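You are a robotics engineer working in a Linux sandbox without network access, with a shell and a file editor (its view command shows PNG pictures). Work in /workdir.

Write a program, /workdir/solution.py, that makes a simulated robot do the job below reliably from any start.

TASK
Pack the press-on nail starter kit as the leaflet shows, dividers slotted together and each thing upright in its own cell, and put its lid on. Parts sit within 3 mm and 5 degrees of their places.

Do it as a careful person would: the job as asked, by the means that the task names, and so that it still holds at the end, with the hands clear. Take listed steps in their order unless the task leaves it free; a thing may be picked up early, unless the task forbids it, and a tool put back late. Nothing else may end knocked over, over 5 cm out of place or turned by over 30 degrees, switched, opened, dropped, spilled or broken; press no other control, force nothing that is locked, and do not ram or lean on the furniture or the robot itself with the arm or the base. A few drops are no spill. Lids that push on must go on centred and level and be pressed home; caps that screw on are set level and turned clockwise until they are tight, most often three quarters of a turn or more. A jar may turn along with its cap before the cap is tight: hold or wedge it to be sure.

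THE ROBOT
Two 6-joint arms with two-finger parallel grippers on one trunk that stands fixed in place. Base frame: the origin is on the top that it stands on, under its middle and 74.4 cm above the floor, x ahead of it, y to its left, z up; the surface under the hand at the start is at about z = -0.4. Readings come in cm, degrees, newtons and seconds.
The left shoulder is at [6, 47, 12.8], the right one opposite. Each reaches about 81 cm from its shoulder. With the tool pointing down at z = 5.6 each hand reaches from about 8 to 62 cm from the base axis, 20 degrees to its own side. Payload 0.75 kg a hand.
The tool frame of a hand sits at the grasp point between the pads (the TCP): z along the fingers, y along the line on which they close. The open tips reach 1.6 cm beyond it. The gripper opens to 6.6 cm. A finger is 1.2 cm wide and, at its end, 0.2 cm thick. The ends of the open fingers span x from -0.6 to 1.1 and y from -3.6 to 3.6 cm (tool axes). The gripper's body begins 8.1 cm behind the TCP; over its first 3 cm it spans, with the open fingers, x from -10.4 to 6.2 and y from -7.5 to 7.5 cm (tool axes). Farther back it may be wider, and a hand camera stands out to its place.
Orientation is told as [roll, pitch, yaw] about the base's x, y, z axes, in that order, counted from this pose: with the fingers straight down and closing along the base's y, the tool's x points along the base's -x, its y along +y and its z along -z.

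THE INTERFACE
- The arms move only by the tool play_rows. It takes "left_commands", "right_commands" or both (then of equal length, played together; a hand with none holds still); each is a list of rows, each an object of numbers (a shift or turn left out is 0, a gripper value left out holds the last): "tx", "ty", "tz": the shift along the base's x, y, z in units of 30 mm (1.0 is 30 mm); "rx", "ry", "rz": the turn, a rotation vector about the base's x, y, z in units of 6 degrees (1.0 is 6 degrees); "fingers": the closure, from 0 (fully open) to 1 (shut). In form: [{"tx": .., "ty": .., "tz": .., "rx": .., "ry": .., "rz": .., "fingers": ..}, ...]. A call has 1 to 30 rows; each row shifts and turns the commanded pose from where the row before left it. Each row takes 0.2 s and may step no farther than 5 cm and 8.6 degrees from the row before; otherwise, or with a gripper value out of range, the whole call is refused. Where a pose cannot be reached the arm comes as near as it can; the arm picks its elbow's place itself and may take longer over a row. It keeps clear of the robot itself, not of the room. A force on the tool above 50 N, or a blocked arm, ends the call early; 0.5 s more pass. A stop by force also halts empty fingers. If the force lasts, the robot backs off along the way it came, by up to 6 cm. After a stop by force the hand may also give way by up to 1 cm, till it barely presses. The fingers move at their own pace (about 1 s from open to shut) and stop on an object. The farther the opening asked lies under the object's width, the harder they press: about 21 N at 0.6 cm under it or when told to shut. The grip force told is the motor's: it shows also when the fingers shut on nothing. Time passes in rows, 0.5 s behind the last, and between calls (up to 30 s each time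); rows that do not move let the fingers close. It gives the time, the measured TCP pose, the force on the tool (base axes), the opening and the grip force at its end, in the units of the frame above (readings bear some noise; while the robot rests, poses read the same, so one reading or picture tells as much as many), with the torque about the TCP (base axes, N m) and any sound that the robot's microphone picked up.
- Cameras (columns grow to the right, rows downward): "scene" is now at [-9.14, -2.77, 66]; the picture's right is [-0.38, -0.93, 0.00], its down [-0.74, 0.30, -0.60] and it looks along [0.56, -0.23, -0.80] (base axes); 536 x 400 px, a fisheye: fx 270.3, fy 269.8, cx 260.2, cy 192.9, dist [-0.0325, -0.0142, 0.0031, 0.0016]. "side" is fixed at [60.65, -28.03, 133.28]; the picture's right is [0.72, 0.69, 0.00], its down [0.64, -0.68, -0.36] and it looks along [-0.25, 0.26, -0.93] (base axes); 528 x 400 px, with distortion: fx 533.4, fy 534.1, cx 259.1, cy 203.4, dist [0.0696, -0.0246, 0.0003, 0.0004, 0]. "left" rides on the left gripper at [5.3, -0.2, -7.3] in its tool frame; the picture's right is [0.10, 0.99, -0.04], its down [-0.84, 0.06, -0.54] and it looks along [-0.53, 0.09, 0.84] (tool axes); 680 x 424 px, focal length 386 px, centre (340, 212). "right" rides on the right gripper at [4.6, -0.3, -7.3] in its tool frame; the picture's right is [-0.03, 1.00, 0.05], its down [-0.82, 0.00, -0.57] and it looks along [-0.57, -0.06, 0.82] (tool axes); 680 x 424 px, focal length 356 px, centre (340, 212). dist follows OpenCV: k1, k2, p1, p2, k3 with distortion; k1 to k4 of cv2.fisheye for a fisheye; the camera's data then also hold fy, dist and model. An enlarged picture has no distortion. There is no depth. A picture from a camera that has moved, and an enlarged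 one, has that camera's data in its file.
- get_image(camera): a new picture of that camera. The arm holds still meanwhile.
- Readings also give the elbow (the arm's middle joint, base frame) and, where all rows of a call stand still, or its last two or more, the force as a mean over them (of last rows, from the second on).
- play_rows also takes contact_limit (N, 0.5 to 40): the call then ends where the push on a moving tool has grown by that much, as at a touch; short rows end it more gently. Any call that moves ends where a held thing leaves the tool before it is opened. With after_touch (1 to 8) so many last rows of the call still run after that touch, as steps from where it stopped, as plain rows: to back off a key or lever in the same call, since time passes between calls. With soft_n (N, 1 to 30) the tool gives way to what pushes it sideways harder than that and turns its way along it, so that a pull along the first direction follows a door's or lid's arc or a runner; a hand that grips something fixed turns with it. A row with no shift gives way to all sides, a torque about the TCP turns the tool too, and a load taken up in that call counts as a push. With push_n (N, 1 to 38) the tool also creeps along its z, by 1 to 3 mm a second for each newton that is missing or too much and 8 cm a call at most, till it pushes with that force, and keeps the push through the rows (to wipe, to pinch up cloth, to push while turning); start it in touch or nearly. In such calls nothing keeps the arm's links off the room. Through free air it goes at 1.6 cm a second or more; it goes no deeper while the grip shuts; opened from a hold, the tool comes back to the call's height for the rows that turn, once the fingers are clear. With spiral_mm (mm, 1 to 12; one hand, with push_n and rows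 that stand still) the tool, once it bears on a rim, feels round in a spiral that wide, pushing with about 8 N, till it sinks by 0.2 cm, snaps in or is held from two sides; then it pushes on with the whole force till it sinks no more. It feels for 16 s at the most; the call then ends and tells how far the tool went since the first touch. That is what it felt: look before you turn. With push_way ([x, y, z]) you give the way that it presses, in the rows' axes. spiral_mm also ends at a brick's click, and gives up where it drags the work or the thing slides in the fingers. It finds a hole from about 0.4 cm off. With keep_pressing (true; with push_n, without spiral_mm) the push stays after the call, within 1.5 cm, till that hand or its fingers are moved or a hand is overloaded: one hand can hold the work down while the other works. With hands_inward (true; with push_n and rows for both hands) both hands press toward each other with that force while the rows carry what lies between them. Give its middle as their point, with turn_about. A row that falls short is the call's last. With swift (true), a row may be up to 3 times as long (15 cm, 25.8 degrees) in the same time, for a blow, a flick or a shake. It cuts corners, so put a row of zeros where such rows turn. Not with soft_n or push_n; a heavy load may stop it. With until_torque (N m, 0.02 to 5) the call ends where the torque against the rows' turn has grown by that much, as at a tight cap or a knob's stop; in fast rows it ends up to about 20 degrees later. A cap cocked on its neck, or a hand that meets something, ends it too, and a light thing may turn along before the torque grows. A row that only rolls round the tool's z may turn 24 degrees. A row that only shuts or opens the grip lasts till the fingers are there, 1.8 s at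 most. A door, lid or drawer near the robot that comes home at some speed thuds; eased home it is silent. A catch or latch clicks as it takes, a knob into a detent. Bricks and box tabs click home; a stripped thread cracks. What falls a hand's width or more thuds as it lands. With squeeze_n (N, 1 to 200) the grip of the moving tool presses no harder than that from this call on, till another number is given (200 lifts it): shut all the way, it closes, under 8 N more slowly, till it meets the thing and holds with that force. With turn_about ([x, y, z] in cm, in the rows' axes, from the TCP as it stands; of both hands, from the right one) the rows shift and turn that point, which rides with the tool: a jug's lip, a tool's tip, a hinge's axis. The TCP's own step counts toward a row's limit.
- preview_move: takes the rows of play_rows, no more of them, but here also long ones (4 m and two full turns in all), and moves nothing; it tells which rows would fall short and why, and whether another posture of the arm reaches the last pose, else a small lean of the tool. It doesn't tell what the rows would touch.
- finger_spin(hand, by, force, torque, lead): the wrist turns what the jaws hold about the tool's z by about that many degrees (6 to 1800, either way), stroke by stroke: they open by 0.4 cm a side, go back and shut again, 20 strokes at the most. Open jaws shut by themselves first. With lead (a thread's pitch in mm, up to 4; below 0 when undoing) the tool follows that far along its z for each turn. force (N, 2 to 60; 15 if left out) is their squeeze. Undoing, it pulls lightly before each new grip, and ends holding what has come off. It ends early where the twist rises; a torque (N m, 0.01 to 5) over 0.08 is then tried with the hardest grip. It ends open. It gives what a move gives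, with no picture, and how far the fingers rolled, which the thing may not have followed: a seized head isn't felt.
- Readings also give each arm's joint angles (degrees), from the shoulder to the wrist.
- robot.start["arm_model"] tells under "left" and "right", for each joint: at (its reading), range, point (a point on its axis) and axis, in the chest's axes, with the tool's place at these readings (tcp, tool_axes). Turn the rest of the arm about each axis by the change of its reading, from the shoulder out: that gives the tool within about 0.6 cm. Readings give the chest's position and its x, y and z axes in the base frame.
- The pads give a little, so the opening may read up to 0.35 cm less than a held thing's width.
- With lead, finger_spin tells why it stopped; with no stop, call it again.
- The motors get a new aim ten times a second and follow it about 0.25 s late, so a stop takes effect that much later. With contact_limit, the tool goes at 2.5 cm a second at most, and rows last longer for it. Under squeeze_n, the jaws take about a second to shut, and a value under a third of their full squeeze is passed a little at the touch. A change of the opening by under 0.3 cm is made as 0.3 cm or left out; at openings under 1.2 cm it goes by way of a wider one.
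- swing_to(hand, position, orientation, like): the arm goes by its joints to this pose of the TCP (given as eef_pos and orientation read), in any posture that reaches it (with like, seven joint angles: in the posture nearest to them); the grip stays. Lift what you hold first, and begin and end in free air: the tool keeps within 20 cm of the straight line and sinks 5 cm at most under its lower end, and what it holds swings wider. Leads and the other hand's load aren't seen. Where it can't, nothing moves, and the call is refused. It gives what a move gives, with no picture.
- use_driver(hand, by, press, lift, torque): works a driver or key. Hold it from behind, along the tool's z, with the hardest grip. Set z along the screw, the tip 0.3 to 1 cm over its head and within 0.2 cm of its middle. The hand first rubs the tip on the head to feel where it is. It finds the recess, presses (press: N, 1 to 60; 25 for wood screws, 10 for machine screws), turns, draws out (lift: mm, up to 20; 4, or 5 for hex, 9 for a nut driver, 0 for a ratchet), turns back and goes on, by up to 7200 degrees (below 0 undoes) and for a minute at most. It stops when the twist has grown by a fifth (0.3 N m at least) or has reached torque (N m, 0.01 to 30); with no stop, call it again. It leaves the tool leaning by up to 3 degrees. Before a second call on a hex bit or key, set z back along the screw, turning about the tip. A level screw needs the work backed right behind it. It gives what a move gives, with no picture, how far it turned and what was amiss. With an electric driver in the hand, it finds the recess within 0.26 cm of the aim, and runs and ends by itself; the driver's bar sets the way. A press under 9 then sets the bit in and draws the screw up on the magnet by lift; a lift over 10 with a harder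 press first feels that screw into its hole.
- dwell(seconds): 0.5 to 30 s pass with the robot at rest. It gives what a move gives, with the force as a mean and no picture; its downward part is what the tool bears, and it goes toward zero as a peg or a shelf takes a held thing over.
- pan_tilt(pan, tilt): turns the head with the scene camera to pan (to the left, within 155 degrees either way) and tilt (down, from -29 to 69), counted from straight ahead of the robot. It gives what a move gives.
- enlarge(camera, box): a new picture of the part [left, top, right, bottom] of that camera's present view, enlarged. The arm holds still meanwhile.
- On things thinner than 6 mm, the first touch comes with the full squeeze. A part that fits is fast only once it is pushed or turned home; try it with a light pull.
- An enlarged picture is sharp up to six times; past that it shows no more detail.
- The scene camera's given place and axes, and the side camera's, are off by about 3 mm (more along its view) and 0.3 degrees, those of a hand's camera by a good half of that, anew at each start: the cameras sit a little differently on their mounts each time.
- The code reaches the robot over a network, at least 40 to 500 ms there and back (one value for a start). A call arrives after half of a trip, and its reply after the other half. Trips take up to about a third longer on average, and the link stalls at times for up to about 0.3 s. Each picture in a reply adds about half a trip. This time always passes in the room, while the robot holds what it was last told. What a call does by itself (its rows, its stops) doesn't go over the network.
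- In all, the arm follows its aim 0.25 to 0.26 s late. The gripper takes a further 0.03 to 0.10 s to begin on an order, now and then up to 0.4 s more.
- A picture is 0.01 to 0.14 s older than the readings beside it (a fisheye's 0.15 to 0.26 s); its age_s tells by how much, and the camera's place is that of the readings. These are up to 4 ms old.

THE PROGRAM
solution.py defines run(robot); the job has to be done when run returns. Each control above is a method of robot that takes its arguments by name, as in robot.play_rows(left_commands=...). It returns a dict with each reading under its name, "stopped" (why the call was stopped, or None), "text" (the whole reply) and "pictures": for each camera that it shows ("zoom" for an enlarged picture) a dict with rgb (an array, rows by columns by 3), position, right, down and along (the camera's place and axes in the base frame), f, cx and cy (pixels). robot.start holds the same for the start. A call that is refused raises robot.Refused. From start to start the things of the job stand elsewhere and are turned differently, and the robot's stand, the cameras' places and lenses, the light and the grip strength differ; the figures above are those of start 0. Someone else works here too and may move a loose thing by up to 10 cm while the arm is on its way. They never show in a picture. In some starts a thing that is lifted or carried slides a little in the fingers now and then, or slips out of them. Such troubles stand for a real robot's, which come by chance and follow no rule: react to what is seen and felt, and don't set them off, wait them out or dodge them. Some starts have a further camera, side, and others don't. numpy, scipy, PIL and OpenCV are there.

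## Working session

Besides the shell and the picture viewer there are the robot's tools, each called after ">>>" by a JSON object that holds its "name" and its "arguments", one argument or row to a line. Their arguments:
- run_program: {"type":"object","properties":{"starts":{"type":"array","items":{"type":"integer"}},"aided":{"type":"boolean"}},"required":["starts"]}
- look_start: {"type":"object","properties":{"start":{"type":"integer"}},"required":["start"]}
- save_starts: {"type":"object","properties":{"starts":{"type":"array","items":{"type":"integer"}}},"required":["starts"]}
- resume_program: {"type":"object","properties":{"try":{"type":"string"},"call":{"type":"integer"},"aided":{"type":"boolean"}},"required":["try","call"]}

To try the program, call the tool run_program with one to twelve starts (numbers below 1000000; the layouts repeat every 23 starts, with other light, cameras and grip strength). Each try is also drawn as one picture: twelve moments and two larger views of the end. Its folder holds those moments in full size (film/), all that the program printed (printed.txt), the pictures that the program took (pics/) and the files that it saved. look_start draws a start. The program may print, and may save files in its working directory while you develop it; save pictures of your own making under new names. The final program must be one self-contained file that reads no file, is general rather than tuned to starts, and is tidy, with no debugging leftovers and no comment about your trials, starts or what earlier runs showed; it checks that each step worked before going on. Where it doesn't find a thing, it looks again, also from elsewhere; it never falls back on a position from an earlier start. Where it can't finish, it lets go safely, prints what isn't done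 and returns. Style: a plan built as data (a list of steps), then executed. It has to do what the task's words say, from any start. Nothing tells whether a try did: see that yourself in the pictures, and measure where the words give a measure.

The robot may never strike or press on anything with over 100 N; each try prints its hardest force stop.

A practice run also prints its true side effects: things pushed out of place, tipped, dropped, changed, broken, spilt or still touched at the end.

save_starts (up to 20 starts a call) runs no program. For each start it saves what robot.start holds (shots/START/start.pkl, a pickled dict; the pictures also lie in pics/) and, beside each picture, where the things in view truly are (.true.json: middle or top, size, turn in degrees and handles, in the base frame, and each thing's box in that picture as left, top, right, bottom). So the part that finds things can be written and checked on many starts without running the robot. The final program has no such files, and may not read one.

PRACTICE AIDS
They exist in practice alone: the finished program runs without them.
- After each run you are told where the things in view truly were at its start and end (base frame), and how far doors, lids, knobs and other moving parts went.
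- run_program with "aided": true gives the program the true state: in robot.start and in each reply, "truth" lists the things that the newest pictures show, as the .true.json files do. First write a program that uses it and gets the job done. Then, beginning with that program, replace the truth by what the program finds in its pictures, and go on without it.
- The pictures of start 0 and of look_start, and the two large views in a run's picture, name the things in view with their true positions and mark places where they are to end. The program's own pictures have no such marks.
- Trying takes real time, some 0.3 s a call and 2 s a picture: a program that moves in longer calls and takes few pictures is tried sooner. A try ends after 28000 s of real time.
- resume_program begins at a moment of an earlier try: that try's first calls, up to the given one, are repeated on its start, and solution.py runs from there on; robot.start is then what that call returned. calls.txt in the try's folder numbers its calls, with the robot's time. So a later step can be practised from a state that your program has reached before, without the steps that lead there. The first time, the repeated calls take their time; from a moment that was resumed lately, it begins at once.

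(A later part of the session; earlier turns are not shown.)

```bash
cd /workdir && cat src/30_vision.py && cat tools/lk.py tools/snap.py tools/rg2.py
```

```text
# ---------------------------------------------------------------- edge fitting

# From log RGB to (brightness, red against green, yellow against blue). Differences
# of these do not depend on a camera's exposure or colour cast.
TONE = np.array([[0.3, 0.3, 0.3], [0.71, -0.71, 0.0], [0.41, 0.41, -0.82]], np.float32)
SIDE_SHADE = 0.68
# The change of tone for each cm of depth inside the box, once its dividers are in.
BOX_SHADE = (-0.1, 0.01, 0.008)
PIXEL_NOISE = 1.5
MAP_CORNER, MAP_SIZE, MAP_CELL = np.array([0.0, -52.0]), np.array([74.0, 104.0]), 0.5


def tone(rgb):
    return np.log(np.asarray(rgb, np.float32) + 12) @ TONE.T


def tones_of(material, glare=0.0, hue=0.0):
    """The tones of a material's top and side, washed out by some glare and turned in hue."""
    rgb = np.outer((1, SIDE_SHADE), COLOURS[material]) * (1 + glare / 2) + 20 * glare
    return apply(twist([0, 0, 0, hue, 0, 0]), tone(np.minimum(rgb, 245))).astype(np.float32)


class View(Body):
    """A pinhole picture together with the frame of its camera."""

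    def __init__(self, picture):
        pose = at(*picture["position"])
        axes = np.array([picture["right"], picture["down"], picture["along"]]).T
        pose[:3, :3] = Rotation.from_matrix(axes).as_matrix()
        super().__init__(pose)
        self.f, self.centre = picture["f"], np.array([picture["cx"], picture["cy"]]) - 0.5
        self.rgb = cv2.GaussianBlur(picture["rgb"].astype(np.float32), (0, 0), 0.7)
        self.size = np.array(self.rgb.shape[1::-1])
        self.clear = np.ones(self.rgb.shape[:2], np.float32)

    def project(self, points):
        local = apply(inverse(self.world()), points)
        return local[..., :2] / np.maximum(local[..., 2:], 0.2) * self.f + self.centre

    def rays(self, pixels):
        flat = (pixels - self.centre) / self.f
        return unit(np.concatenate([flat, np.ones_like(flat[..., :1])], -1)) @ self.world()[:3, :3].T

    def on_plane(self, pixels, z):
        eye, rays = self.world()[:3, 3], self.rays(pixels)
        return eye + rays * (z - eye[2]) / np.minimum(rays[..., 2:], -0.05)

    def hide(self, points, margin):
        """Marks what lies behind the hull of these points as not to be used."""
        hull = cv2.convexHull(np.clip(self.project(points), -2e4, 2e4).astype(np.int32))
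        cv2.fillConvexPoly(self.clear, hull, 0)
        cv2.polylines(self.clear, [hull], True, 0, 2 * int(margin) + 1)


def lookup(image, pixels):
    """Bilinear samples of an image at an array of pixels; 0 outside it."""
    flat = pixels.reshape(-1, 2).astype(np.float32)
    grid = np.resize(flat, (len(flat) // 1000 + 1, 1000, 2))
    values = cv2.remap(image, grid, None, cv2.INTER_LINEAR)
    return values.reshape(-1, *image.shape[2:])[:len(flat)].reshape(*pixels.shape[:-1], *image.shape[2:])


Edges = namedtuple("Edges", "body local along step")


def edge_points(view, body, spacing):
    """Evenly spread points on the outlines and sharp creases of a body's solids."""
    eye = apply(inverse(body.world()), view.world()[:3, 3])
    shape = body.seen_from(eye)
    a, b = shape.points[shape.ends[:, 0]], shape.points[shape.ends[:, 1]]
    facing = (np.einsum("efk,ek->ef", shape.normals, eye - a) > 0).sum(1)
    sharp = (shape.normals[:, 0] * shape.normals[:, 1]).sum(1) < 0.45
    length = norm(b - a) * ((facing == 1) | ((facing == 2) & sharp))
    length *= norm(np.cross(unit(b - a), unit(eye - a)))
    total = np.cumsum(length)
    gap = spacing * norm(eye - shape.middle) / view.f
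    marks = np.arange(gap / 2, total[-1], gap)
    edge = np.searchsorted(total, marks)
    share = ((total[edge] - marks) / length[edge])[:, None]
    return b[edge] + (a - b)[edge] * share, unit(b - a)[edge]


def across(view, points, along):
    """Pixels of points on edges, and the edges' normals in the picture."""
    pixels = view.project(points)
    tangent = unit(view.project(points + 0.01 * along) - pixels)
    return pixels, tangent[:, ::-1] * [1, -1]


def agreement(seen, step):
    """0 to 1: how well a seen step of tone matches the expected one, whose brightness is a bit uncertain."""
    light = np.clip(seen[..., 0], step[..., 0] - 0.08, step[..., 0] + 0.08)
    size, wanted = norm(seen), np.sqrt(light ** 2 + step[..., 1] ** 2 + step[..., 2] ** 2)
    along = seen[..., 0] * light + seen[..., 1] * step[..., 1] + seen[..., 2] * step[..., 2]
    return (np.maximum(along, 0) / (wanted + 1e-6)) ** 2 / (size ** 2 + (0.03 + 0.2 * wanted) ** 2)


class Scene:
    """What stands on the table, and the tones in which each material shows on top and at the side."""

    def __init__(self):
        self.bodies = []
        self.table = -0.5
        self.tones = {material: tones_of(material) for material in COLOURS}
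        self.ground = None

    def ground_tone(self, points):
        cells = np.clip((points[:, :2] - MAP_CORNER) / MAP_CELL, 0, np.array(self.ground.shape[1::-1]) - 1)
        return lookup(self.ground, cells)

    def render(self, view, pixels, bodies):
        """Distance and expected tone at these pixels."""
        eye, rays = view.world()[:3, 3], view.rays(pixels)
        depth = np.full(len(rays), np.inf)
        tones = self.ground_tone(view.on_plane(pixels, self.table))
        for body in bodies:
            near = np.flatnonzero(norm(np.cross(rays, body.middle() - eye)) < body.shape.radius)
            if len(near):
                pose = body.world()
                origin = apply(inverse(pose), eye)
                reach, solid, normal = body.seen_from(origin).cast(origin, rays[near] @ pose[:3, :3])
                hit = reach < depth[near]
                top, side = np.stack([self.tones[m] for m in body.shape.materials], 1)[:, solid[hit]]
                side[:, 0] += body.lit
                level = np.maximum(normal[hit] @ pose[2, :3], 0)[:, None]
                depth[near[hit]], tones[near[hit]] = reach[hit], side + (top - side) * level
        for box in {body for body in self.bodies + bodies if body.name == "box"}:
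            x, y, z = apply(inverse(box.world()), eye + rays * np.minimum(depth, 200)[:, None]).T / box.scale
            inside = (abs(x) < 9.3) & (abs(y) < 4.7) & (0 < z) & (z < RIM)
            tones += np.outer((RIM - z) * inside, BOX_SHADE) * min(0.2 + 0.16 * len(self.load(box)), 1)
        return depth, tones

    def edges(self, view, body, spacing=5.0):
        """The body's edge points that show in a view, with the step of tone across each."""
        local, along = edge_points(view, body, spacing)
        pose = body.world()
        points = apply(pose, local)
        pixels, normal = across(view, points, along @ pose[:3, :3].T)
        keep = np.flatnonzero(lookup(view.clear, pixels) > 0.99)
        sides = np.vstack([pixels[keep] - 1.3 * normal[keep], pixels[keep] + 1.3 * normal[keep]])
        bodies = self.bodies + [body] * (body not in self.bodies)
        depth, tones = self.render(view, sides, bodies)
        beyond = depth.reshape(2, -1) - norm(points[keep] - view.world()[:3, 3])
        step = tones[len(keep):] - tones[:len(keep)]
        shows = (np.abs(beyond).min(0) < 0.5) & (beyond.min(0) > -0.8) & (norm(step) > 0.1)
        keep = keep[shows]
        return Edges(body, local[keep], along[keep], step[shows])

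    def load(self, body):
        """The body and all that rides on it."""
        return [body] + [other for other in self.bodies if other is not body and other.rides_on(body)]

    def others(self, body):
        return [other for other in self.bodies if not other.rides_on(body)]

    def bulk(self, body):
        """The body and those of its load that are about as large."""
        return [other for other in self.load(body) if other.shape.radius > 0.9 * body.shape.radius]

    def all_edges(self, view, body, spacing):
        """The edges of a body's bulk, in the body's frame."""
        columns = []
        for other in self.bulk(body):
            edges, pose = self.edges(view, other, spacing), inverse(body.world()) @ other.world()
            columns.append((apply(pose, edges.local), edges.along @ pose[:3, :3].T, edges.step))
        return Edges(body, *map(np.vstack, zip(*columns)))


def placed(view, edges):
    pose = edges.body.world()
    points = apply(pose, edges.local)
    return (points, *across(view, points, edges.along @ pose[:3, :3].T))


def match(view, edges, reach):
    """For each edge point: the best pixel within reach along its normal, the normal, a score."""
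    _, pixels, normal = placed(view, edges)
    offsets = np.arange(-int(reach) - 3, int(reach) + 4)
    line = pixels[:, None] + normal[:, None] * offsets[:, None]
    aside = (normal[:, ::-1] * [1.5, -1.5])[:, None]
    rgb = (lookup(view.rgb, line - aside) + lookup(view.rgb, line) + lookup(view.rgb, line + aside)) / 3
    clear = np.minimum(lookup(view.clear, line - aside), lookup(view.clear, line + aside)) > 0.99
    tones = tone(rgb)
    change = rgb[:, 2:] - rgb[:, :-2]
    slope = norm(change - 0.5 * change.mean(2, keepdims=True))
    left, mid, right = slope[:, :-2], slope[:, 1:-1], slope[:, 2:]
    score = agreement(tones[:, 4:] - tones[:, :-4], edges.step[:, None])
    score *= (mid >= left) & (mid > right) & clear[:, 4:] & clear[:, :-4]
    place = offsets[2:-2] + np.clip(0.5 * (right - left) / np.maximum(2 * mid - left - right, 1e-6), -1, 1)
    best = np.arange(len(pixels)), (score * np.exp(-(place / (reach + 0.5)) ** 2)).argmax(1)
    return pixels + normal * place[best][:, None], normal, score[best]


def support(view, edges, within=1.5):
    """0 to 1 for each edge point: how clearly the picture shows it where it is expected."""
    if not len(edges.local):
        return np.zeros(0)
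    found, _, score = match(view, edges, within)
    return score * (norm(found - placed(view, edges)[1]) < within)


def clarity(scene, views, bodies, few=5):
    """The mean support of these bodies' edges in these views; middling if only a few points are in sight."""
    supports = [support(view, scene.edges(view, body), 2) for view in views for body in bodies]
    return np.mean(np.hstack([0.4] * few + supports))


def spread(body, shift, height, tilt, yaw):
    """A covariance in the body's own axes, from spreads that are told in the room's."""
    axes = block_diag(*[body.world()[:3, :3]] * 2)
    return axes.T @ np.diag(np.maximum([shift, shift, height, tilt, tilt, yaw], 1e-4) ** 2) @ axes


def fit(scene, sights, free, reaches=(8, 5, 3, 2), priors=None):
    """Moves the free bodies until the models' edges lie on those in the pictures.

    sights lists (view, body) pairs; free gives for each body the covariance of its pose about
    its prior, along and about its own axes. Returns the covariances after the fit.
    """
    priors = {body: body.pose for body in free} | (priors or {})
    normal_matrix = stiffness = np.linalg.inv(block_diag(*free.values()))
    for turn, reach in enumerate(reaches):
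        if turn % 2 == 0:
            seen = [(view, scene.edges(view, body)) for view, body in sights]
        matches = [(view, edges, *match(view, edges, reach)) for view, edges in seen if len(edges.local)]
        for width in (0.7 * reach, 0.5 * reach, 0.35 * reach):
            normal_matrix = stiffness.copy()
            pull = stiffness @ np.concatenate([untwist(inverse(body.pose) @ priors[body]) for body in free])
            for view, edges, found, normal, score in matches:
                points, pixels, _ = placed(view, edges)
                camera = view.world()
                inward = -((pixels - view.centre) * normal).sum(1, keepdims=True)
                gradient = np.hstack([view.f * normal, inward]) @ camera[:3, :3].T
                gradient /= ((points - camera[:3, 3]) @ camera[:3, 2])[:, None]
                columns = []
                for body in free:
                    sign, pose = edges.body.rides_on(body) - view.rides_on(body), body.world()
                    columns += [sign * gradient @ pose[:3, :3],
                                sign * np.cross(points - pose[:3, 3], gradient) @ pose[:3, :3]]
                jacobian = np.hstack(columns)
                miss = ((found - pixels) * normal).sum(1)
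                weight = score / (1 + (miss / width) ** 2) ** 2 / PIXEL_NOISE ** 2
                normal_matrix += jacobian.T @ (jacobian * weight[:, None])
                pull += jacobian.T @ (weight * miss)
            for body, step in zip(free, np.linalg.solve(normal_matrix, pull).reshape(-1, 6)):
                body.pose = body.pose @ twist(step)
    covariance = np.linalg.inv(normal_matrix)
    return {body: covariance[6 * k:6 * k + 6, 6 * k:6 * k + 6] for k, body in enumerate(free)}


def slopes(view, blur):
    """The change of tone to the right and downward at each pixel, scaled to a step's height."""
    tones = cv2.GaussianBlur(tone(view.rgb), (0, 0), blur)
    clear = cv2.erode(view.clear, np.ones((2 * int(blur) + 3,) * 2, np.uint8), borderValue=0)
    down, right = np.gradient(tones, axis=(0, 1))
    return np.stack([right, down], 2) * (2.8 * blur * clear)[..., None, None]


def edge_scores(slope_map, pixels, normal, step):
    """Mean agreement of edge points with a picture, for each of several sets of pixels."""
    spots = np.rint(pixels).astype(int)
    height, width = slope_map.shape[:2]
    there = slope_map[np.clip(spots[..., 1], 0, height - 1), np.clip(spots[..., 0], 0, width - 1)]
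    normal = normal.astype(np.float32)
    return agreement(there[:, :, 0] * normal[:, :1] + there[:, :, 1] * normal[:, 1:], step).mean(1)


def square_grid(reach, pitch):
    line = pitch * np.arange(-int(reach / pitch), int(reach / pitch) + 1)
    return np.stack(np.meshgrid(line, line), -1).reshape(-1, 2)


def swivel(scene, view, bodies, angle):
    """Turns a hand camera's tool, by up to an angle, to where the bodies' edges agree best."""
    slope_map = slopes(view, 2.5)
    seen = [scene.edges(view, body, 12) for body in bodies]
    _, pixels, normal = (np.vstack(column) for column in zip(*[placed(view, edges) for edges in seen]))
    step = np.vstack([edges.step for edges in seen])
    shifts = square_grid(angle * view.f, 4)
    best = (0, np.zeros(3))
    for roll in np.unique(square_grid(angle, 1.5 * DEG)) if len(step) else []:
        spin = at(yaw=roll)[:2, :2]
        rolled = (pixels - view.centre) @ spin.T + view.centre
        scores = edge_scores(slope_map, rolled + shifts[:, None], normal @ spin.T, step)
        if scores.max() > best[0]:
            right, down = shifts[scores.argmax()] / view.f
            best = (scores.max(), [0.9 * down, -0.9 * right, -roll])
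    view.parent.pose = view.world() @ twist([0, 0, 0, *best[1]]) @ inverse(view.pose)
"""lk.py run call,call [scale] [views]: re-runs stored looks under the current code and draws them"""
import sys; sys.path.insert(0,'/workdir/tools')
from snap import *
m=module(); ims=[]; which=(sys.argv[4] if len(sys.argv)>4 else 'hand,head').split(',')
for c in sys.argv[2].split(','):
    d=load(glob.glob(f'/workdir/cache/{sys.argv[1]}/{int(c):04d}_look*')[0])
    try: d['job'].look(d['arm'],d['parts'],*d['a'],**d['k'])
    except m.Trouble: pass
    print(*m._G['trace'],d['parts'][0].pose[:3,3],d['job'].scene.table,sep=' ; ')
    ims+=[draw(vars(m),d['job'].scene,d[v],d['parts']) for v in which]
if float(sys.argv[3]): save(ims,2,float(sys.argv[3]))
"""snap.py runs/X ... : stores the job's state and views before each look / stock-taking in cache/X/. load(file, module) gives them back under new code."""
import sys,pickle,os,types,copy,glob,numpy as np; sys.path.insert(0,'/workdir/tools')
from replay import Fake,Stop,draw,save
def module(path='/workdir/solution.py'):
    m=types.ModuleType('sol'); sys.modules['sol']=m; exec(compile(open(path).read(),'sol','exec'),m.__dict__); return m
class P(pickle.Pickler):
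    def persistent_id(s,o):
        n=type(o).__name__
        if n in ('_Rec','Fake','Imprint'): return ('none',)
        if n=='Kind': return ('kind',[k for k,v in sys.modules['sol'].KINDS.items() if v is o][0])
        if n=='Shape': return ('none',)
        if isinstance(o,np.ndarray) and o.dtype==np.float32 and o.size>1e5: return ('arr',o.astype('f2').tobytes(),o.shape)
class U(pickle.Unpickler):
    def persistent_load(s,i):
        return None if i[0]=='none' else sys.modules['sol'].KINDS[i[1]] if i[0]=='kind' else np.frombuffer(i[1],'f2').reshape(i[2]).astype('f4')
_S={}
def load(f):
    d=U(open(f,'rb')).load(); m=sys.modules['sol']
    for p in d['job'].parts.values():
        k=(p.name,p.scale)
        if k not in _S: _S[k]={a:b for a,b in vars(m.Part(*k)).items() if a not in('pose','parent')}
        vars(p).update(_S[k])
    for k,v in m.Scene().tones.items(): d['job'].scene.tones.setdefault(k,v)
    vars(d['job']).setdefault('astray',set()); vars(d['job']).setdefault('uncalibrated',set())
    if 'hand' in d: d['job'].head_view=lambda *a:d['head']; d['job'].hand_view=lambda *a:d['hand']
    m._G['steps']=d['steps']; m._G['rec']=types.SimpleNamespace(log=[('',{},{})]*(d['i']-1)+[('',{},{'truth':d['truth']})]*2); m._G['trace']=[]
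    return d
def files(pat,kind='look'): return sorted(glob.glob(f'/workdir/cache/{pat}/*_{kind}*.pkl'))
if __name__=='__main__':
  for d in sys.argv[1:]:
    out='/workdir/cache/'+os.path.basename(d); os.makedirs(out,exist_ok=True)
    m=module(d+'/solution.py'); rec=m._G['rec']=m._Rec(Fake(d,None)); look=m.Bench.look; over=m.Bench.overview
    def dump(tag,**k):
        i=len(rec.log)-1; P(open(f'{out}/{i:04d}_{tag}.pkl','wb')).dump(dict(i=i,steps=m._G['steps'],truth=[t for n,_,r in rec.log[-(7 if tag=='stock' else 2):] for t in r.get('truth',[])],**k))
    def nl(job,arm,parts,*a,**k):
        head,hand=job.head_view(parts),job.hand_view(arm); ref=job.head.reference; job.head.reference=None
        dump('look_'+('held' if arm.held else 'free')+str(len(parts))+'_'+parts[-1].name.replace(' ',''),job=job,arm=arm,parts=parts,a=a,k=k,head=head,hand=hand); job.head.reference=ref
        job.head_view=lambda *a:head; job.hand_view=lambda *a:hand
        try: return look(job,arm,parts,*a,**k)
        finally: del job.head_view,job.hand_view
    def no(job):
        v=over(job)
        if job.scene.bodies: dump('stock',job=job,view=v)
        return v
    m.Bench.look=nl; m.Bench.overview=no
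    try: m._run(rec)
    except (Stop,Exception) as e: print(d,repr(e))
"""rg2.py solution pattern: estimate minus truth (mm) for stored looks whose name holds the pattern; the box's height is chained"""
import sys,re; sys.path.insert(0,'/workdir/tools')
from snap import *
m=module(sys.argv[1]); m._i=lambda P:'[%.2f %.2f %.2f|%.1f %.1f %.1f]'%(*m.untwist(P)[:3]*10,*m.untwist(P)[3:]/m.DEG); A=[]
for pat in sorted(os.listdir('/workdir/cache')):
  out=[]; z=None
  for f in files(pat):
    if not re.search(sys.argv[2],f): continue
    d=load(f); b=d['job'].parts['box']
    if z is not None: b.pose=b.pose.copy(); e=d['head'].pose[:3,3]; b.pose[:3,3]=e+(b.pose[:3,3]-e)*(z-e[2])/(b.pose[2,3]-e[2])
    try: d['job'].look(d['arm'],d['parts'],*d['a'],**d['k'])
    except m.Trouble: out.append('T'); continue
    z=b.pose[2,3]; q=re.search(r'rel\[(\S+) (\S+) (\S+)\|.*T\[(\S+) (\S+) (\S+)\|',' ; '.join(m._G['trace']))
    if q: v=np.array([float(x) for x in q.groups()]); A.append(v[:3]-v[3:]); out.append('%.0f %.0f %.0f'%tuple(np.rint(A[-1])+0.0))
  if out and len(sys.argv)>3: print(pat,' | '.join(out))
A=np.array(A); print(sys.argv[1],len(A),np.sqrt((A**2).mean(0)),np.abs(A).max(0))
```

```bash
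cd /workdir && cat src/dbg.py && cat tools/build.sh && ls cache | head -80 && ls runs | tail -30
```

```text
# ---- development wrapper: logs every call
import pickle as _pk, time as _tm, os as _os, traceback as _tb
np.set_printoptions(precision=2,suppress=True,linewidth=250,floatmode='fixed',legacy='1.25')
class _Rec:
    def __init__(s, robot):
        s._r=robot; s.Refused=robot.Refused; s.start=robot.start; s.log=[('start',{},s._strip(robot.start))]; s.t0=_tm.time()
    def _strip(s,r):
        d={k:v for k,v in r.items() if k!='pictures'}
        d['pictures']={c:{a:b for a,b in p.items() if a!='rgb'} for c,p in r.get('pictures',{}).items()}
        return d
    def __getattr__(s,name):
        f=getattr(s._r,name)
        def g(**kw):
            try: r=f(**kw)
            except s.Refused as e:
                s.log.append((name,kw,{'refused':str(e)})); raise
            d=s._strip(r); d['wall']=_tm.time()-s.t0
            s.log.append((name,kw,d))
            if r.get('stopped'): _T('STOPPED',r['stopped'])
            for l in r.get('text','').split('\n'):
                if 'sound' in l or 'heard' in l: _T('SOUND',l)
            return r
        return g
_G={'trace':[],'hook':None,'fit':None}
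def _T(*a): _G['trace'].append(f"{len(_G['rec'].log)-1} "+' '.join('%.2f'%x if isinstance(x,(float,np.floating)) else str(x) for x in a))
def _d(P):
    d=untwist(P); return '[%.1f %.1f %.1f|%.1f %.1f %.1f]'%(*d[:3]*10,*d[3:]/DEG)
def _wrap(cls,name,f):
    o=getattr(cls,name); setattr(cls,name,lambda *a,**k:f(o,*a,**k))
_fit=fit
def fit(scene,sights,free,*a,**k):
    if len(free)>1: _G['fit']=sights
    return _fit(scene,sights,free,*a,**k)
_pres=presence
def presence(scene,view,body):
    r=_pres(scene,view,body); _G.setdefault('pres',{})[body.name]=r; return r
def _i(P):
    d=untwist(P); return '[%.0f %.0f %.0f|%.0f %.0f %.0f]'%tuple(np.rint(np.r_[d[:3]*10,d[3:]/DEG])+0.0)
def _rel(job,p):
    M=inverse(job.goal(_G['steps'][p.name]).world())@p.world()
    M=M@at(yaw=-yaw_of(M)) if not p.kind.turns else min(alike(p,M),key=lambda P:abs(yaw_of(P)))
    return M
def _look(o,job,arm,parts,*a,**k):
    t=arm.tool.pose; b=[p.pose for p in parts]; _G['fit']=None; _G['pres']={}; _G['job']=job
    try: return o(job,arm,parts,*a,**k)
    finally:
        S=_G['fit'] or []; V=list(dict.fromkeys(v for v,_ in S))
        def sup(v,p):
            s=support(v,job.scene.edges(v,p),2); return '%d'%(100*s.mean()) if len(s)>8 else '-'
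        def ch(P):
            d=untwist(P); return _i(P) if norm(d[:3])>.15 or norm(d[3:])>1.2*DEG else ''
        _T(' look',_i(inverse(t)@arm.tool.pose) if norm((t-arm.tool.pose)[:3,3])>.15 else '',
           *[f"{p.name[:3]}{ch(p.pose@inverse(q) if p is arm.held else inverse(q)@p.pose)} {'/'.join(sup(v,p) for v in V)}{' p%d'%(100*_G['pres'][p.name]) if p.name in _G['pres'] else ''}" for p,q in list(zip(parts,b))[-3:]],
           'rel'+_i(_rel(job,parts[-1]))+_true(job,parts[-1]) if len(parts)>=2 and parts[-1].name in _G['steps'] else '')
        if _G['hook']: _G['hook'](job,arm,parts,S,V)
_wrap(Bench,'look',_look); _G['steps']={}
def _co(o,job,step,*a):
    _G['steps'][step.part]=step; _G['job']=job; _T('STEP',step.part); return o(job,step,*a)
_wrap(Job,'carry_out',_co)
def _ts(o,job,*a,**k):
    b={n:p.world() for n,p in job.parts.items()}; _G['pres']={}; _G['job']=job
    try: return o(job,*a,**k)
    finally:
        _T('STOCK','missing',[p.name for p in job.missing()],'moved',[(n,p.middle().round(1).tolist(),round(p.world()[2,2],1)) for n,p in job.parts.items() if norm((p.world()-b[n])[:3,3])>.4],
           *[f"{n[:3]}{_i(_rel(job,job.parts[n]))}p{100*_G['pres'].get(n,0):.0f}" for n in list(_G['steps'])[_G.get('k',0):]])
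_wrap(Bench,'take_stock',_ts)
def _cp(o,job,*a,**k):
    _G['k']=len(_G['steps']); return o(job,*a,**k)
_wrap(Job,'complete',_cp)
def _pick(o,job,part,route):
    f=lambda P:'(%.0f %.0f yaw %.0f bend %.0f)'%(*P[:2,3],yaw_of(P@DOWN)/DEG,route.arm.calibration.solve(P)[2]/DEG)
    _T('pick',route.arm.hand,route.cost,'tilt %.0f'%(np.arccos(min(1,-route.grasp.pose[2,2]))/DEG),f(route.source@route.grasp.pose),f(route.destination@route.grasp.pose)); return o(job,part,route)
_wrap(Job,'pick',_pick)
def _al(o,arm,pose,points,play,offset=np.eye(4),*a,**k):
    n=len(_G['rec'].log); r=o(arm,pose,points,play,offset,*a,**k); n=len(_G['rec'].log)-n
    if n>5: _T('  align',n,_i(inverse(pose)@arm.tool.pose@offset))
    return r
_wrap(Arm,'align',_al)
def _sf(o,arm,*a,**k):
    t=arm.tool.pose; r=o(arm,*a,**k); _T('  grip',float(arm.opening)); return r
_wrap(Arm,'shut',_sf)
def _lg(o,job,*a,**k):
    _T('  letgo'); return o(job,*a,**k)
_wrap(Job,'let_go',_lg)
_fs=follow_slide
def follow_slide(scene,views,part,*a):
    b=part.pose; r=_fs(scene,views,part,*a)
    d=getattr(scene,'debug',(1,0,0))[:3]
    if part.pose is not b or d[1]>3+1.1*d[0]: _T('  SLIDE','%.0f>%.0f/%d'%d,_i(inverse(b)@part.pose) if part.pose is not b else 'no')
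    return r
_ti=Trouble.__init__
def _tr(s,*a): _T('TROUBLE',*a); _ti(s,*a)
Trouble.__init__=_tr
_run=run
def run(robot):
    rec=_G['rec']=_Rec(robot)
    try: _run(rec)
    except Exception as e: _T('CRASH','' if isinstance(e,Trouble) else ' < '.join(f'{f.name}:{f.lineno}' for f in _tb.extract_tb(e.__traceback__)[::-1][:8])+repr(e)); print('CRASH',repr(e)[:200])
    finally:
        open('trace.txt','w').write('\n'.join(_G['trace'])+'\n')
        _pk.dump(rec.log,open('log.pkl','wb')); print('wall',round(_tm.time()-rec.t0),'cpu',round(_tm.process_time()))
_TN={'starter kit box':'box','bow lid':'lid','mini glue bottle':'glue','mini oil bottle':'oil','mini buffer block':'buffer block','mini lotion bottle':'lotion','base coat bottle':'base coat','top coat bottle':'top coat','mini remover bottle':'remover','glitter vial':'glitter','nail case':'red case'}
def _true(job,p):
    L=[t for n,k,r in _G['rec'].log[-2:] for t in r.get('truth',[])]
    B=[t for t in L if t['name']=='starter kit box']; Q=[t for t in L if p.name.startswith(_TN.get(t['name'],t['name'])) or (t['name']=='nail case' and 'case' in p.name)]
    if not B or not Q or p.name=='blue case': return ''
    b=B[-1]; q=min(Q,key=lambda t:norm(t['centre']-p.middle()))
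    want=apply(inverse(job.parts['box'].world())@job.goal(_G['steps'][p.name]).world(),p.shape.middle)
    G=inverse(job.parts['box'].world())@job.goal(_G['steps'][p.name]).world()
    d=(apply(inverse(at(*b['centre'][:2],b['foot_top_z'][0],b['yaw']*DEG)),q['centre'])-want*b['size'][0]/19/p.scale)@G[:3,:3]
    return 'T[%.0f %.0f %.0f|%d]'%(*np.rint(d*10)+0.0,q.get('tilt',0))
def _pd(o,S,*a):
    r=o(S,*a); p=S.part
    L=[t for n,k,q in _G['rec'].log[-3:] for t in q.get('truth',[]) if p.name.startswith(_TN.get(t['name'],t['name'])) or (t['name']=='nail case' and 'case' in p.name)]
    t=min(L,key=lambda t:norm(t['centre']-p.middle())) if L else None
    _T('HUNT',p.name[:3],len(S.charts),'p%.0f'%(100*r),p.middle().round(1).tolist(),'tilt %.0f'%(p.tilt()/DEG),*(['true',t['centre'],t['tilt']] if t else [])); return r
_wrap(Sightings,'pin_down',_pd)
def _col(o,job,arm,parts,*a,**k):
    r=o(job,arm,parts,*a,**k)
    if not arm.held and _G['fit']:
        c=[]
        for v in dict.fromkeys(v for v,_ in _G['fit']):
            px,tn,_=shown_pixels(job.scene,v,parts[-1]); c.append(int(100*likeness(tone(lookup(v.rgb,px)),tn).mean()) if len(px)>5 else -1)
        _G['trace'][-1]+=f' col{c}'
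    return r
_wrap(Bench,'look',_col)
def _ho(o,job,part,route):
    _T('TROUBLE handover'); return o(job,part,route)
_wrap(Job,'hand_over',_ho)
def _sk(o,job,view,part,*a):
    global presence
    p0=presence
    def pr(scene,v,b):
        r=p0(scene,v,b)
        if v is not view:
            px,tn,sh=shown_pixels(scene,v,b)
            _T('SEEK',b.name[:3],b.middle().round(1).tolist(),'head %.0f hand %.0f clarity %.0f col %.0f share %.0f lit %.1f'%(100*p0(scene,view,b),100*r,100*clarity(scene,[v],[b]),100*likeness(tone(lookup(v.rgb,px)),tn).mean() if len(px) else -1,100*sh,b.lit))
        return r
    presence=pr
    try: return o(job,view,part,*a)
    finally: presence=p0
_wrap(Bench,'seek',_sk)
cd /workdir; cat src/[0-9]*.py > final.py; cat final.py src/dbg.py > solution.py; python3 -m py_compile solution.py && wc -l final.py
015_start2
015_start3
015_start7
016_start1
016_start5
017_start11
017_start12
017_start13
017_start14
017_start15
017_start16
017_start17
017_start18
017_start20
017_start21
019_start35
019_start37
020_start22
020_start23
020_start25
020_start26
020_start27
020_start28
020_start29
021_start94
021_start95
021_start97
021_start98
022_start100
022_start103
022_start105
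024_start110
sd_015_start2.pkl
sd_015_start3.pkl
sd_015_start7.pkl
sd_016_start0.pkl
sd_016_start1.pkl
sd_016_start10.pkl
sd_016_start4.pkl
sd_016_start5.pkl
sd_016_start6.pkl
sd_016_start8.pkl
sd_016_start9.pkl
sd_017_start11.pkl
sd_017_start12.pkl
sd_017_start13.pkl
sd_017_start14.pkl
sd_017_start15.pkl
sd_017_start16.pkl
sd_017_start17.pkl
sd_017_start18.pkl
sd_017_start20.pkl
sd_017_start21.pkl
sd_019_start19.pkl
sd_019_start22.pkl
sd_019_start34.pkl
sd_019_start35.pkl
sd_019_start36.pkl
sd_019_start37.pkl
sv_017_start11.pkl
sv_017_start12.pkl
sv_017_start13.pkl
sv_017_start14.pkl
sv_017_start15.pkl
sv_017_start16.pkl
sv_017_start17.pkl
sv_017_start18.pkl
sv_017_start20.pkl
sv_017_start21.pkl
sv_019_start34.pkl
sv_019_start35.pkl
sv_019_start36.pkl
sv_019_start37.pkl
sv_020_start22.pkl
sv_020_start23.pkl
sv_020_start24.pkl
sv_020_start25.pkl
sv_020_start26.pkl
sv_020_start27.pkl
sv_020_start28.pkl
021_start95
021_start96
021_start97
021_start98
021_start99
022_start100
022_start101
022_start102
022_start103
022_start104
022_start105
022_start106
022_start107
022_start121
022_start122
023_start100
023_start101
023_start106
023_start93
023_start96
024_start108
024_start109
024_start110
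024_start111
024_start112
024_start113
024_start114
024_start123
024_start124
024_start128
```

```bash
cd /workdir && sed -n 1,70p runs/024_start110/trace.txt | cut -c1-200
```

```text
15  look [11 21 3|-6 0 4] lid[0 1 -1|0 0 0] 81/84 p72 upp[1 1 -1|0 0 0] 74/76 p59  col[64, 60]
18  look [-1 -1 -1|0 0 0] lid 79/83 p73 upp 81/79 p59  col[63, 63]
21  look [1 1 0|0 0 0] lid 80/84 p71 upp 82/78 p62  col[70, 64]
24  look  box 59/58 p48  col[75, 76]
27  look  box 62/61 p52  col[78, 75]
32  look [7 2 -1|2 3 -3] rem 69/- gli 60/64 p45 glu 58/64 p37  col[52, 38]
35  look [-1 2 -1|0 0 0] rem 67/- gli 66/58 p35 glu 39/60 p36  col[47, 37]
38  look  rem 64/66 p39 gli 54/72 p52 glu 56/54 p35  col[49, 37]
41  look [3 -1 0|0 0 0] box 57/64 p54  col[74, 78]
44  look  box 62/64 p55  col[75, 78]
55 SEEK sho [26.3, 26.0, 1.6] head 60 hand 27 clarity 84 col 86 share 100 lit 0.0
57 SEEK sho [28.1, 15.1, 1.6] head 77 hand 54 clarity 84 col 90 share 100 lit 0.0
59 SEEK sho [22.6, 13.9, 1.7] head 66 hand 65 clarity 84 col 91 share 100 lit 0.0
59 STOCK missing [] moved [('short divider 1', [26.3, 26.0, 1.6], 1.0), ('short divider 2', [28.1, 15.1, 1.6], 1.0), ('short divider 3', [22.6, 13.9, 1.7], 1.0)]
59 STEP long divider
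59 pick left 0.81 tilt 12 (17 21 yaw 94 bend 128) (33 -1 yaw 90 bend 56)
62  look [2 0 0|0 0 0] lon 61/81 p66  col[77, 89]
66   grip 0.16
69  look  lon 57/71 
72  look  box 43/65 p54 lon 72/65 rel[1 -2 74|0 0 -14]
80  look  box 47/70 p59 lon 65/70 rel[-1 1 40|0 1 0]
86  look  box 43/61 p52 lon 47/63 rel[-1 0 25|0 0 0]
87   letgo
92  look  box 58/66 p56 lon 62/78 rel[0 0 0|0 0 0] col[62, 86]
102 STOCK missing [] moved [] lon[0 0 0|0 0 0]p0
102 STEP short divider 1
102 pick left 5.57 tilt 24 (26 28 yaw 94 bend 108) (36 -4 yaw 0 bend 39)
106  look  sho 82/51 p40  col[80, 85]
110   grip 0.16
113  look  sho 31/70 
116   SLIDE 1>0/0 [5 0 -11|0 0 0]
116  look  box 59/71 p61 sho[0 0 12|0 0 0] 34/54 rel[8 -2 64|0 0 -20]
123  look  box[0 -2 0|0 0 0] 55/71 p60 sho 44/- rel[4 1 49|0 0 0]
131  look  box[0 -6 0|0 0 0] 42/76 p64 sho 37/- rel[6 0 29|0 0 0]
137  look  box[0 -6 0|0 0 0] 36/80 p68 sho 44/- rel[7 0 11|0 0 0]
137 TROUBLE the short divider 1 does not go in
148 STOCK missing [] moved [('short divider 1', [23.4, 45.2, 26.3], 0.9)] sho[-87 494 247|0 24 -1]p0
148 STEP short divider 1
151  look  box 57/71 p61 sho 36/52 rel[-3 0 74|0 0 -20]
157  look  box[2 1 0|0 0 0] 54/70 p60 sho 46/- rel[1 5 51|0 0 -1]
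164  look  box[2 -3 0|0 0 0] 38/75 p65 sho 30/- rel[4 -1 28|-1 0 1]
171  look  box 37/79 p71 sho 20/- rel[2 -1 11|0 -1 0]
172   letgo
177  look  box 56/81 p74 sho 26/- rel[0 0 0|-1 0 0] col[26, -1]
177 STEP short divider 2
177 pick left 2.98 tilt 0 (28 13 yaw 100 bend 91) (30 -0 yaw 2 bend 52)
180  look  sho 87/57 p48  col[82, 92]
190   grip 0.16
193  look  sho 39/69 
196  look  box 59/72 p61 sho 54/62 rel[1 91 75|0 -1 -20]
202  look  box 70/73 p62 sho 65/70 rel[0 89 46|0 0 0]
206  look  box 61/79 p68 sho 74/- rel[-2 90 22|0 1 0]
210  look  box 65/78 p66 sho 70/- rel[-1 89 10|0 0 0]
211   letgo
216  look  box 64/71 p60 sho 68/91 rel[0 90 0|0 0 0] col[61, 61]
216 STEP short divider 2
216 pick right 0.37 tilt 12 (34 0 yaw 2 bend 54) (34 -9 yaw 2 bend 80)
220  look  box 56/71 p61 sho 87/94 rel[0 90 0|1 0 0] col[61, 42]
224   grip 0.16
227  look  sho 74/65 
230  look  box 58/71 p61 sho 83/79 rel[-1 0 71|0 0 20]
235  look  box 58/73 p65 sho[0 0 2|0 -1 0] 76/59 rel[1 -1 43|0 -1 0]
240  look  box 54/73 p64 sho 84/61 rel[-1 0 23|0 1 0]
244  look  box 43/74 p63 sho 84/- rel[0 0 8|0 0 0]
245   letgo
250  look  box 61/74 p64 sho 72/77 rel[0 0 0|0 0 0] col[63, 59]
250 STEP short divider 3
250 pick left 0.69 tilt 0 (23 12 yaw 95 bend 95) (30 0 yaw 1 bend 51)
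255  look  sho 85/22  col[70, 83]
259   grip 0.16
```

```bash
cd /workdir && grep -h -A1 "SLIDE" runs/02[1-4]*/trace.txt | grep -v '^--' | paste - - | cut -c1-190 | grep -E "sho|lon" | head -60
```

```text
191   SLIDE 1>0/0 [0 -5 -1|0 0 0]	191  look  sho[0 -2 -1|6 -2 -1] 31/44  col[8, 56]
63   SLIDE 1>0/0 [1 5 0|0 0 0]	63 SEEK sho [18.8, 21.3, 1.0] head 10 hand 18 clarity 67 col 47 share 100 lit -0.3
67   SLIDE 1>0/0 [-1 11 0|0 0 0]	67 SEEK sho [31.7, 13.0, 1.0] head 0 hand 8 clarity 51 col 14 share 100 lit 0.0
116   SLIDE 1>0/0 [5 0 -11|0 0 0]	116  look  box 59/71 p61 sho[0 0 12|0 0 0] 34/54 rel[8 -2 64|0 0 -20]
1529   SLIDE 1>0/0 [0 -4 2|-7 0 0]	1529 TROUBLE the hand camera does not show the box
```

```bash
cd /workdir && grep -h "SLIDE" runs/02[0-4]*/trace.txt | wc -l; for d in runs/02[0-4]*; do grep -A1 "SLIDE" $d/trace.txt | grep -v '^--' | paste - - | grep -v SEEK | sed "s|^|$(basename $d) |" | cut -c1-170; done | head -50
```

```text
65
020_start22 410   SLIDE 7>14/52 no	410  look  sho[0 0 -1|0 -3 0] 7/45 
020_start22 413   SLIDE 16>22/174 no	413  look  sho 7/6 
020_start22 416   SLIDE 19>24/170 no	416 TROUBLE the hand camera does not show the short divider 2
020_start22 511   SLIDE 9>38/135 [7 2 14|0 2 0]	511  look  sho[7 1 15|1 1 1] 38/51  col[38, 56]
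020_start22 680   SLIDE 109>152/233 [-4 2 0|0 0 2]	680  look  sho[-3 0 1|-1 -1 0] 73/63 
020_start22 784   SLIDE 66>114/223 [-7 2 0|0 0 -2]	784  look  sho[-6 -1 3|0 2 2] 62/73 
020_start22 832   SLIDE 45>76/211 [-4 -2 -5|0 2 -1]	832  look  sho[-6 -3 -6|-3 2 -6] 38/35  col[27, 55]
020_start22 877   SLIDE 14>19/137 no	877  look  sho 25/2 
020_start22 881   SLIDE 24>40/214 no	881  look  sho 14/4 
020_start22 885   SLIDE 14>22/212 no	885 TROUBLE the hand camera does not show the short divider 2
020_start22 921   SLIDE 22>30/67 no	921  look  sho 29/29 
020_start22 925   SLIDE 29>42/200 no	925  look  sho[-1 0 1|0 -2 0] 20/5 
020_start22 929   SLIDE 17>26/196 no	929 TROUBLE the hand camera does not show the short divider 2
020_start24 323   SLIDE 83>109/139 no	323  look  buf[-2 0 0|0 0 0] 84/88 
020_start24 674   SLIDE 268>398/540 [0 0 -4|0 0 0]	674  look  box -/78 p51 upp -/65 lid[0 0 3|0 0 0] 80/82 rel[0 2 35|0 0 -1]T[0 3 36|1]
020_start26 218   SLIDE 21>38/105 [8 11 0|0 0 0]	218  look  sho[7 11 0|0 0 0] 81/5  col[28, 18]
020_start26 676   SLIDE 28>35/87 no	676  look  bas[1 -1 2|0 1 1] 58/- 
020_start27 285   SLIDE 9>17/129 no	285  look  sho 4/7 
020_start27 288   SLIDE 17>29/246 no	288  look  sho 3/5 
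020_start27 291   SLIDE 16>21/176 no	291 TROUBLE the hand camera does not show the short divider 2
020_start27 711   SLIDE 6>47/239 no	711 TROUBLE the hand camera does not show the short divider 3
020_start27 1030   SLIDE 1>4/45 no	1030  look  sho 0/- 
020_start27 1036   SLIDE 19>24/137 no	1036 TROUBLE the hand camera does not show the short divider 2
020_start27 1151   SLIDE 96>113/200 no	1151  look  sho[2 0 1|0 0 0] 61/65 
021_start92 499   SLIDE 1>0/0 [0 0 -5|0 0 0]	499  look  box -/67 p52 upp 72/80 red[0 0 5|0 1 0] 53/63 rel[-3 -1 30|0 1 1]
022_start104 273   SLIDE 1>0/0 [0 0 -7|0 0 0]	273  look  oil[0 0 7|0 0 0] 51/63 
022_start105 191   SLIDE 1>0/0 [0 -5 -1|0 0 0]	191  look  sho[0 -2 -1|6 -2 -1] 31/44  col[8, 56]
024_start109 530   SLIDE 1>0/0 [1 0 -4|0 -2 0]	530  look  box -/79 p64 upp 72/85 red[0 0 4|0 2 0] 69/46 rel[-2 0 31|0 -3 0]
024_start110 116   SLIDE 1>0/0 [5 0 -11|0 0 0]	116  look  box 59/71 p61 sho[0 0 12|0 0 0] 34/54 rel[8 -2 64|0 0 -20]
024_start110 571   SLIDE 1>0/0 [-5 -1 0|0 0 0]	571  look  box[-6 -1 0|0 0 -1] 71/75 p58 rem[-5 -1 0|0 0 0] 49/70 rel[5 0 0|0 0 0] col[53, 53]
024_start110 667   SLIDE 1>0/0 [0 -4 0|-10 0 0]	667  look  box -/63 p61 upp[-1 0 0|0 10 0] 75/83 rel[0 -1 9|-9 1 0]
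024_start110 678   SLIDE 1>0/0 [0 -4 1|-10 0 0]	678  look  box -/59 p59 upp[-2 0 0|1 11 0] 78/77 rel[-1 -3 9|-10 0 0]
024_start110 687   SLIDE 1>0/0 [0 -4 1|-10 0 0]	687  look  box -/67 p64 upp[-2 0 0|0 9 0] 73/80 rel[-2 1 9|-8 1 0]
024_start110 698   SLIDE 1>0/0 [0 -3 0|-10 0 0]	698  look  box -/61 p57 upp[-2 0 0|0 11 0] 71/68 rel[-1 -3 9|-10 0 0]
024_start110 708   SLIDE 1>0/0 [0 -5 2|-10 0 0]	708  look  box -/66 upp[-2 0 1|0 11 0] 51/82 rel[0 -1 8|-10 0 0]
024_start110 722   SLIDE 1>0/0 [0 -2 -2|-1 0 0]	722  look  box 45/73 upp[2 0 1|-1 2 1] 4/72 rel[-3 1 7|-1 2 0]
024_start110 819   SLIDE 1>0/0 [0 0 -5|0 0 0]	819  look  box -/80 upp[5 0 4|0 0 0] 28/81 rel[2 1 13|-1 0 0]
024_start110 833   SLIDE 1>0/0 [0 -4 -1|-8 0 0]	833  look  box 31/72 upp[0 0 1|1 8 0] 59/81 rel[-2 0 9|-7 1 0]
024_start110 947   SLIDE 1>0/0 [0 -3 1|-10 0 0]	947  look  box -/66 p63 upp[-1 0 0|1 9 0] 73/81 rel[0 0 7|-9 0 0]
024_start110 962   SLIDE 1>0/0 [0 -3 -1|-10 0 0]	962  look  box -/63 p61 upp[-2 0 0|1 10 0] 76/75 rel[-1 -2 8|-10 0 0]
024_start110 969   SLIDE 1>0/0 [0 -3 0|-9 0 0]	969  look  box -/65 p62 upp[-1 0 0|0 9 0] 77/81 rel[-1 -1 9|-9 1 0]
024_start110 983   SLIDE 1>0/0 [0 -3 1|-10 0 0]	983  look  box -/62 p58 upp[-2 0 0|0 9 0] 78/79 rel[-1 -2 9|-9 1 0]
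024_start110 993   SLIDE 1>0/0 [0 -3 1|-10 0 0]	993  look  box -/63 upp[-2 0 1|1 11 0] 65/82 rel[0 -1 8|-10 0 0]
024_start110 1140   SLIDE 1>0/0 [0 0 -4|0 0 0]	1140  look  box -/61 p53 upp[0 0 4|0 0 0] 77/80 rel[1 0 12|0 0 0]
024_start110 1168   SLIDE 1>0/0 [0 -4 1|-9 0 0]	1168  look  box -/65 p60 upp[-1 0 0|0 9 0] 80/81 rel[0 -2 9|-9 1 1]
024_start110 1175   SLIDE 1>0/0 [0 -4 1|-10 0 0]	1175  look  box -/66 p62 upp[-2 0 0|0 9 0] 80/77 rel[-1 -1 9|-9 1 0]
024_start110 1191   SLIDE 1>0/0 [0 -4 1|-9 0 0]	1191  look  box -/62 p58 upp[-1 0 0|0 9 0] 84/75 rel[-1 -2 9|-8 1 0]
024_start110 1201   SLIDE 1>0/0 [0 -3 0|-10 0 0]	1201  look  box -/67 upp[-2 0 1|1 10 0] 63/58 rel[-1 -1 8|-10 0 0]
024_start110 1208   SLIDE 1>0/0 [0 -5 1|-9 0 0]	1208  look  box 22/73 upp[-1 0 0|0 9 0] 56/83 rel[-1 -3 9|-8 1 -1]
024_start110 1271   SLIDE 1>0/0 [0 -3 0|-9 0 0]	1271  look  box -/62 p58 upp[-1 0 0|0 9 0] 75/79 rel[-2 -3 9|-9 1 0]
```

```bash
cd /workdir && python3 tools/lk.py 024_start110 113,116,123,177 0.8 hand,head; ls -la pics/*.png | tail -3; grep -n "def save" -A14 tools/replay.py
```

```text
113  look  sho 31/70  ; [3.27 0.04 2.06] ; -0.5
116   SLIDE 1>0/0 [5 0 -11|0 0 0] ; 116  look  box 58/71 p61 sho[0 0 12|0 0 0] 34/54 rel[8 -2 64|0 0 -20] ; [33.44 -4.02 -0.44] ; -0.5
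123  look  box[0 -2 0|0 0 0] 55/71 p60 sho 44/- rel[4 1 49|0 0 0] ; [33.28 -4.02 -0.46] ; -0.5
177  look  box 56/81 p74 sho 24/- rel[0 0 0|-1 0 0] col[26, -1] ; [31.75 -4.45 -0.46] ; -0.5
written
-rw-r--r-- 1 agent agent 1992293 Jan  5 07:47 pics/m.png
-rw-r--r-- 1 agent agent 3376592 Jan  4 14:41 pics/m2.png
-rw-r--r-- 1 agent agent 4515630 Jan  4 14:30 pics/sheet.png
37:def save(ims,cols=2,sc=1,labels=None): cv2.imwrite('/workdir/pics/m.png',mont(ims,cols,sc,labels)); print('written')
38-if __name__=='__main__':
39-    d=sys.argv[1]; want=[int(x) for x in sys.argv[2].split(',')]; sc=float(sys.argv[3]) if len(sys.argv)>3 else .8; ims=[]
40-    def hook(G,i,job,arm,parts,S,V):
41-        if i in want:
42-            for v in V: ims.append(draw(G,job.scene,v,[p for u,p in S if u is v]))
43-    replay(d,max(want),hook); save(ims,2,sc)
```

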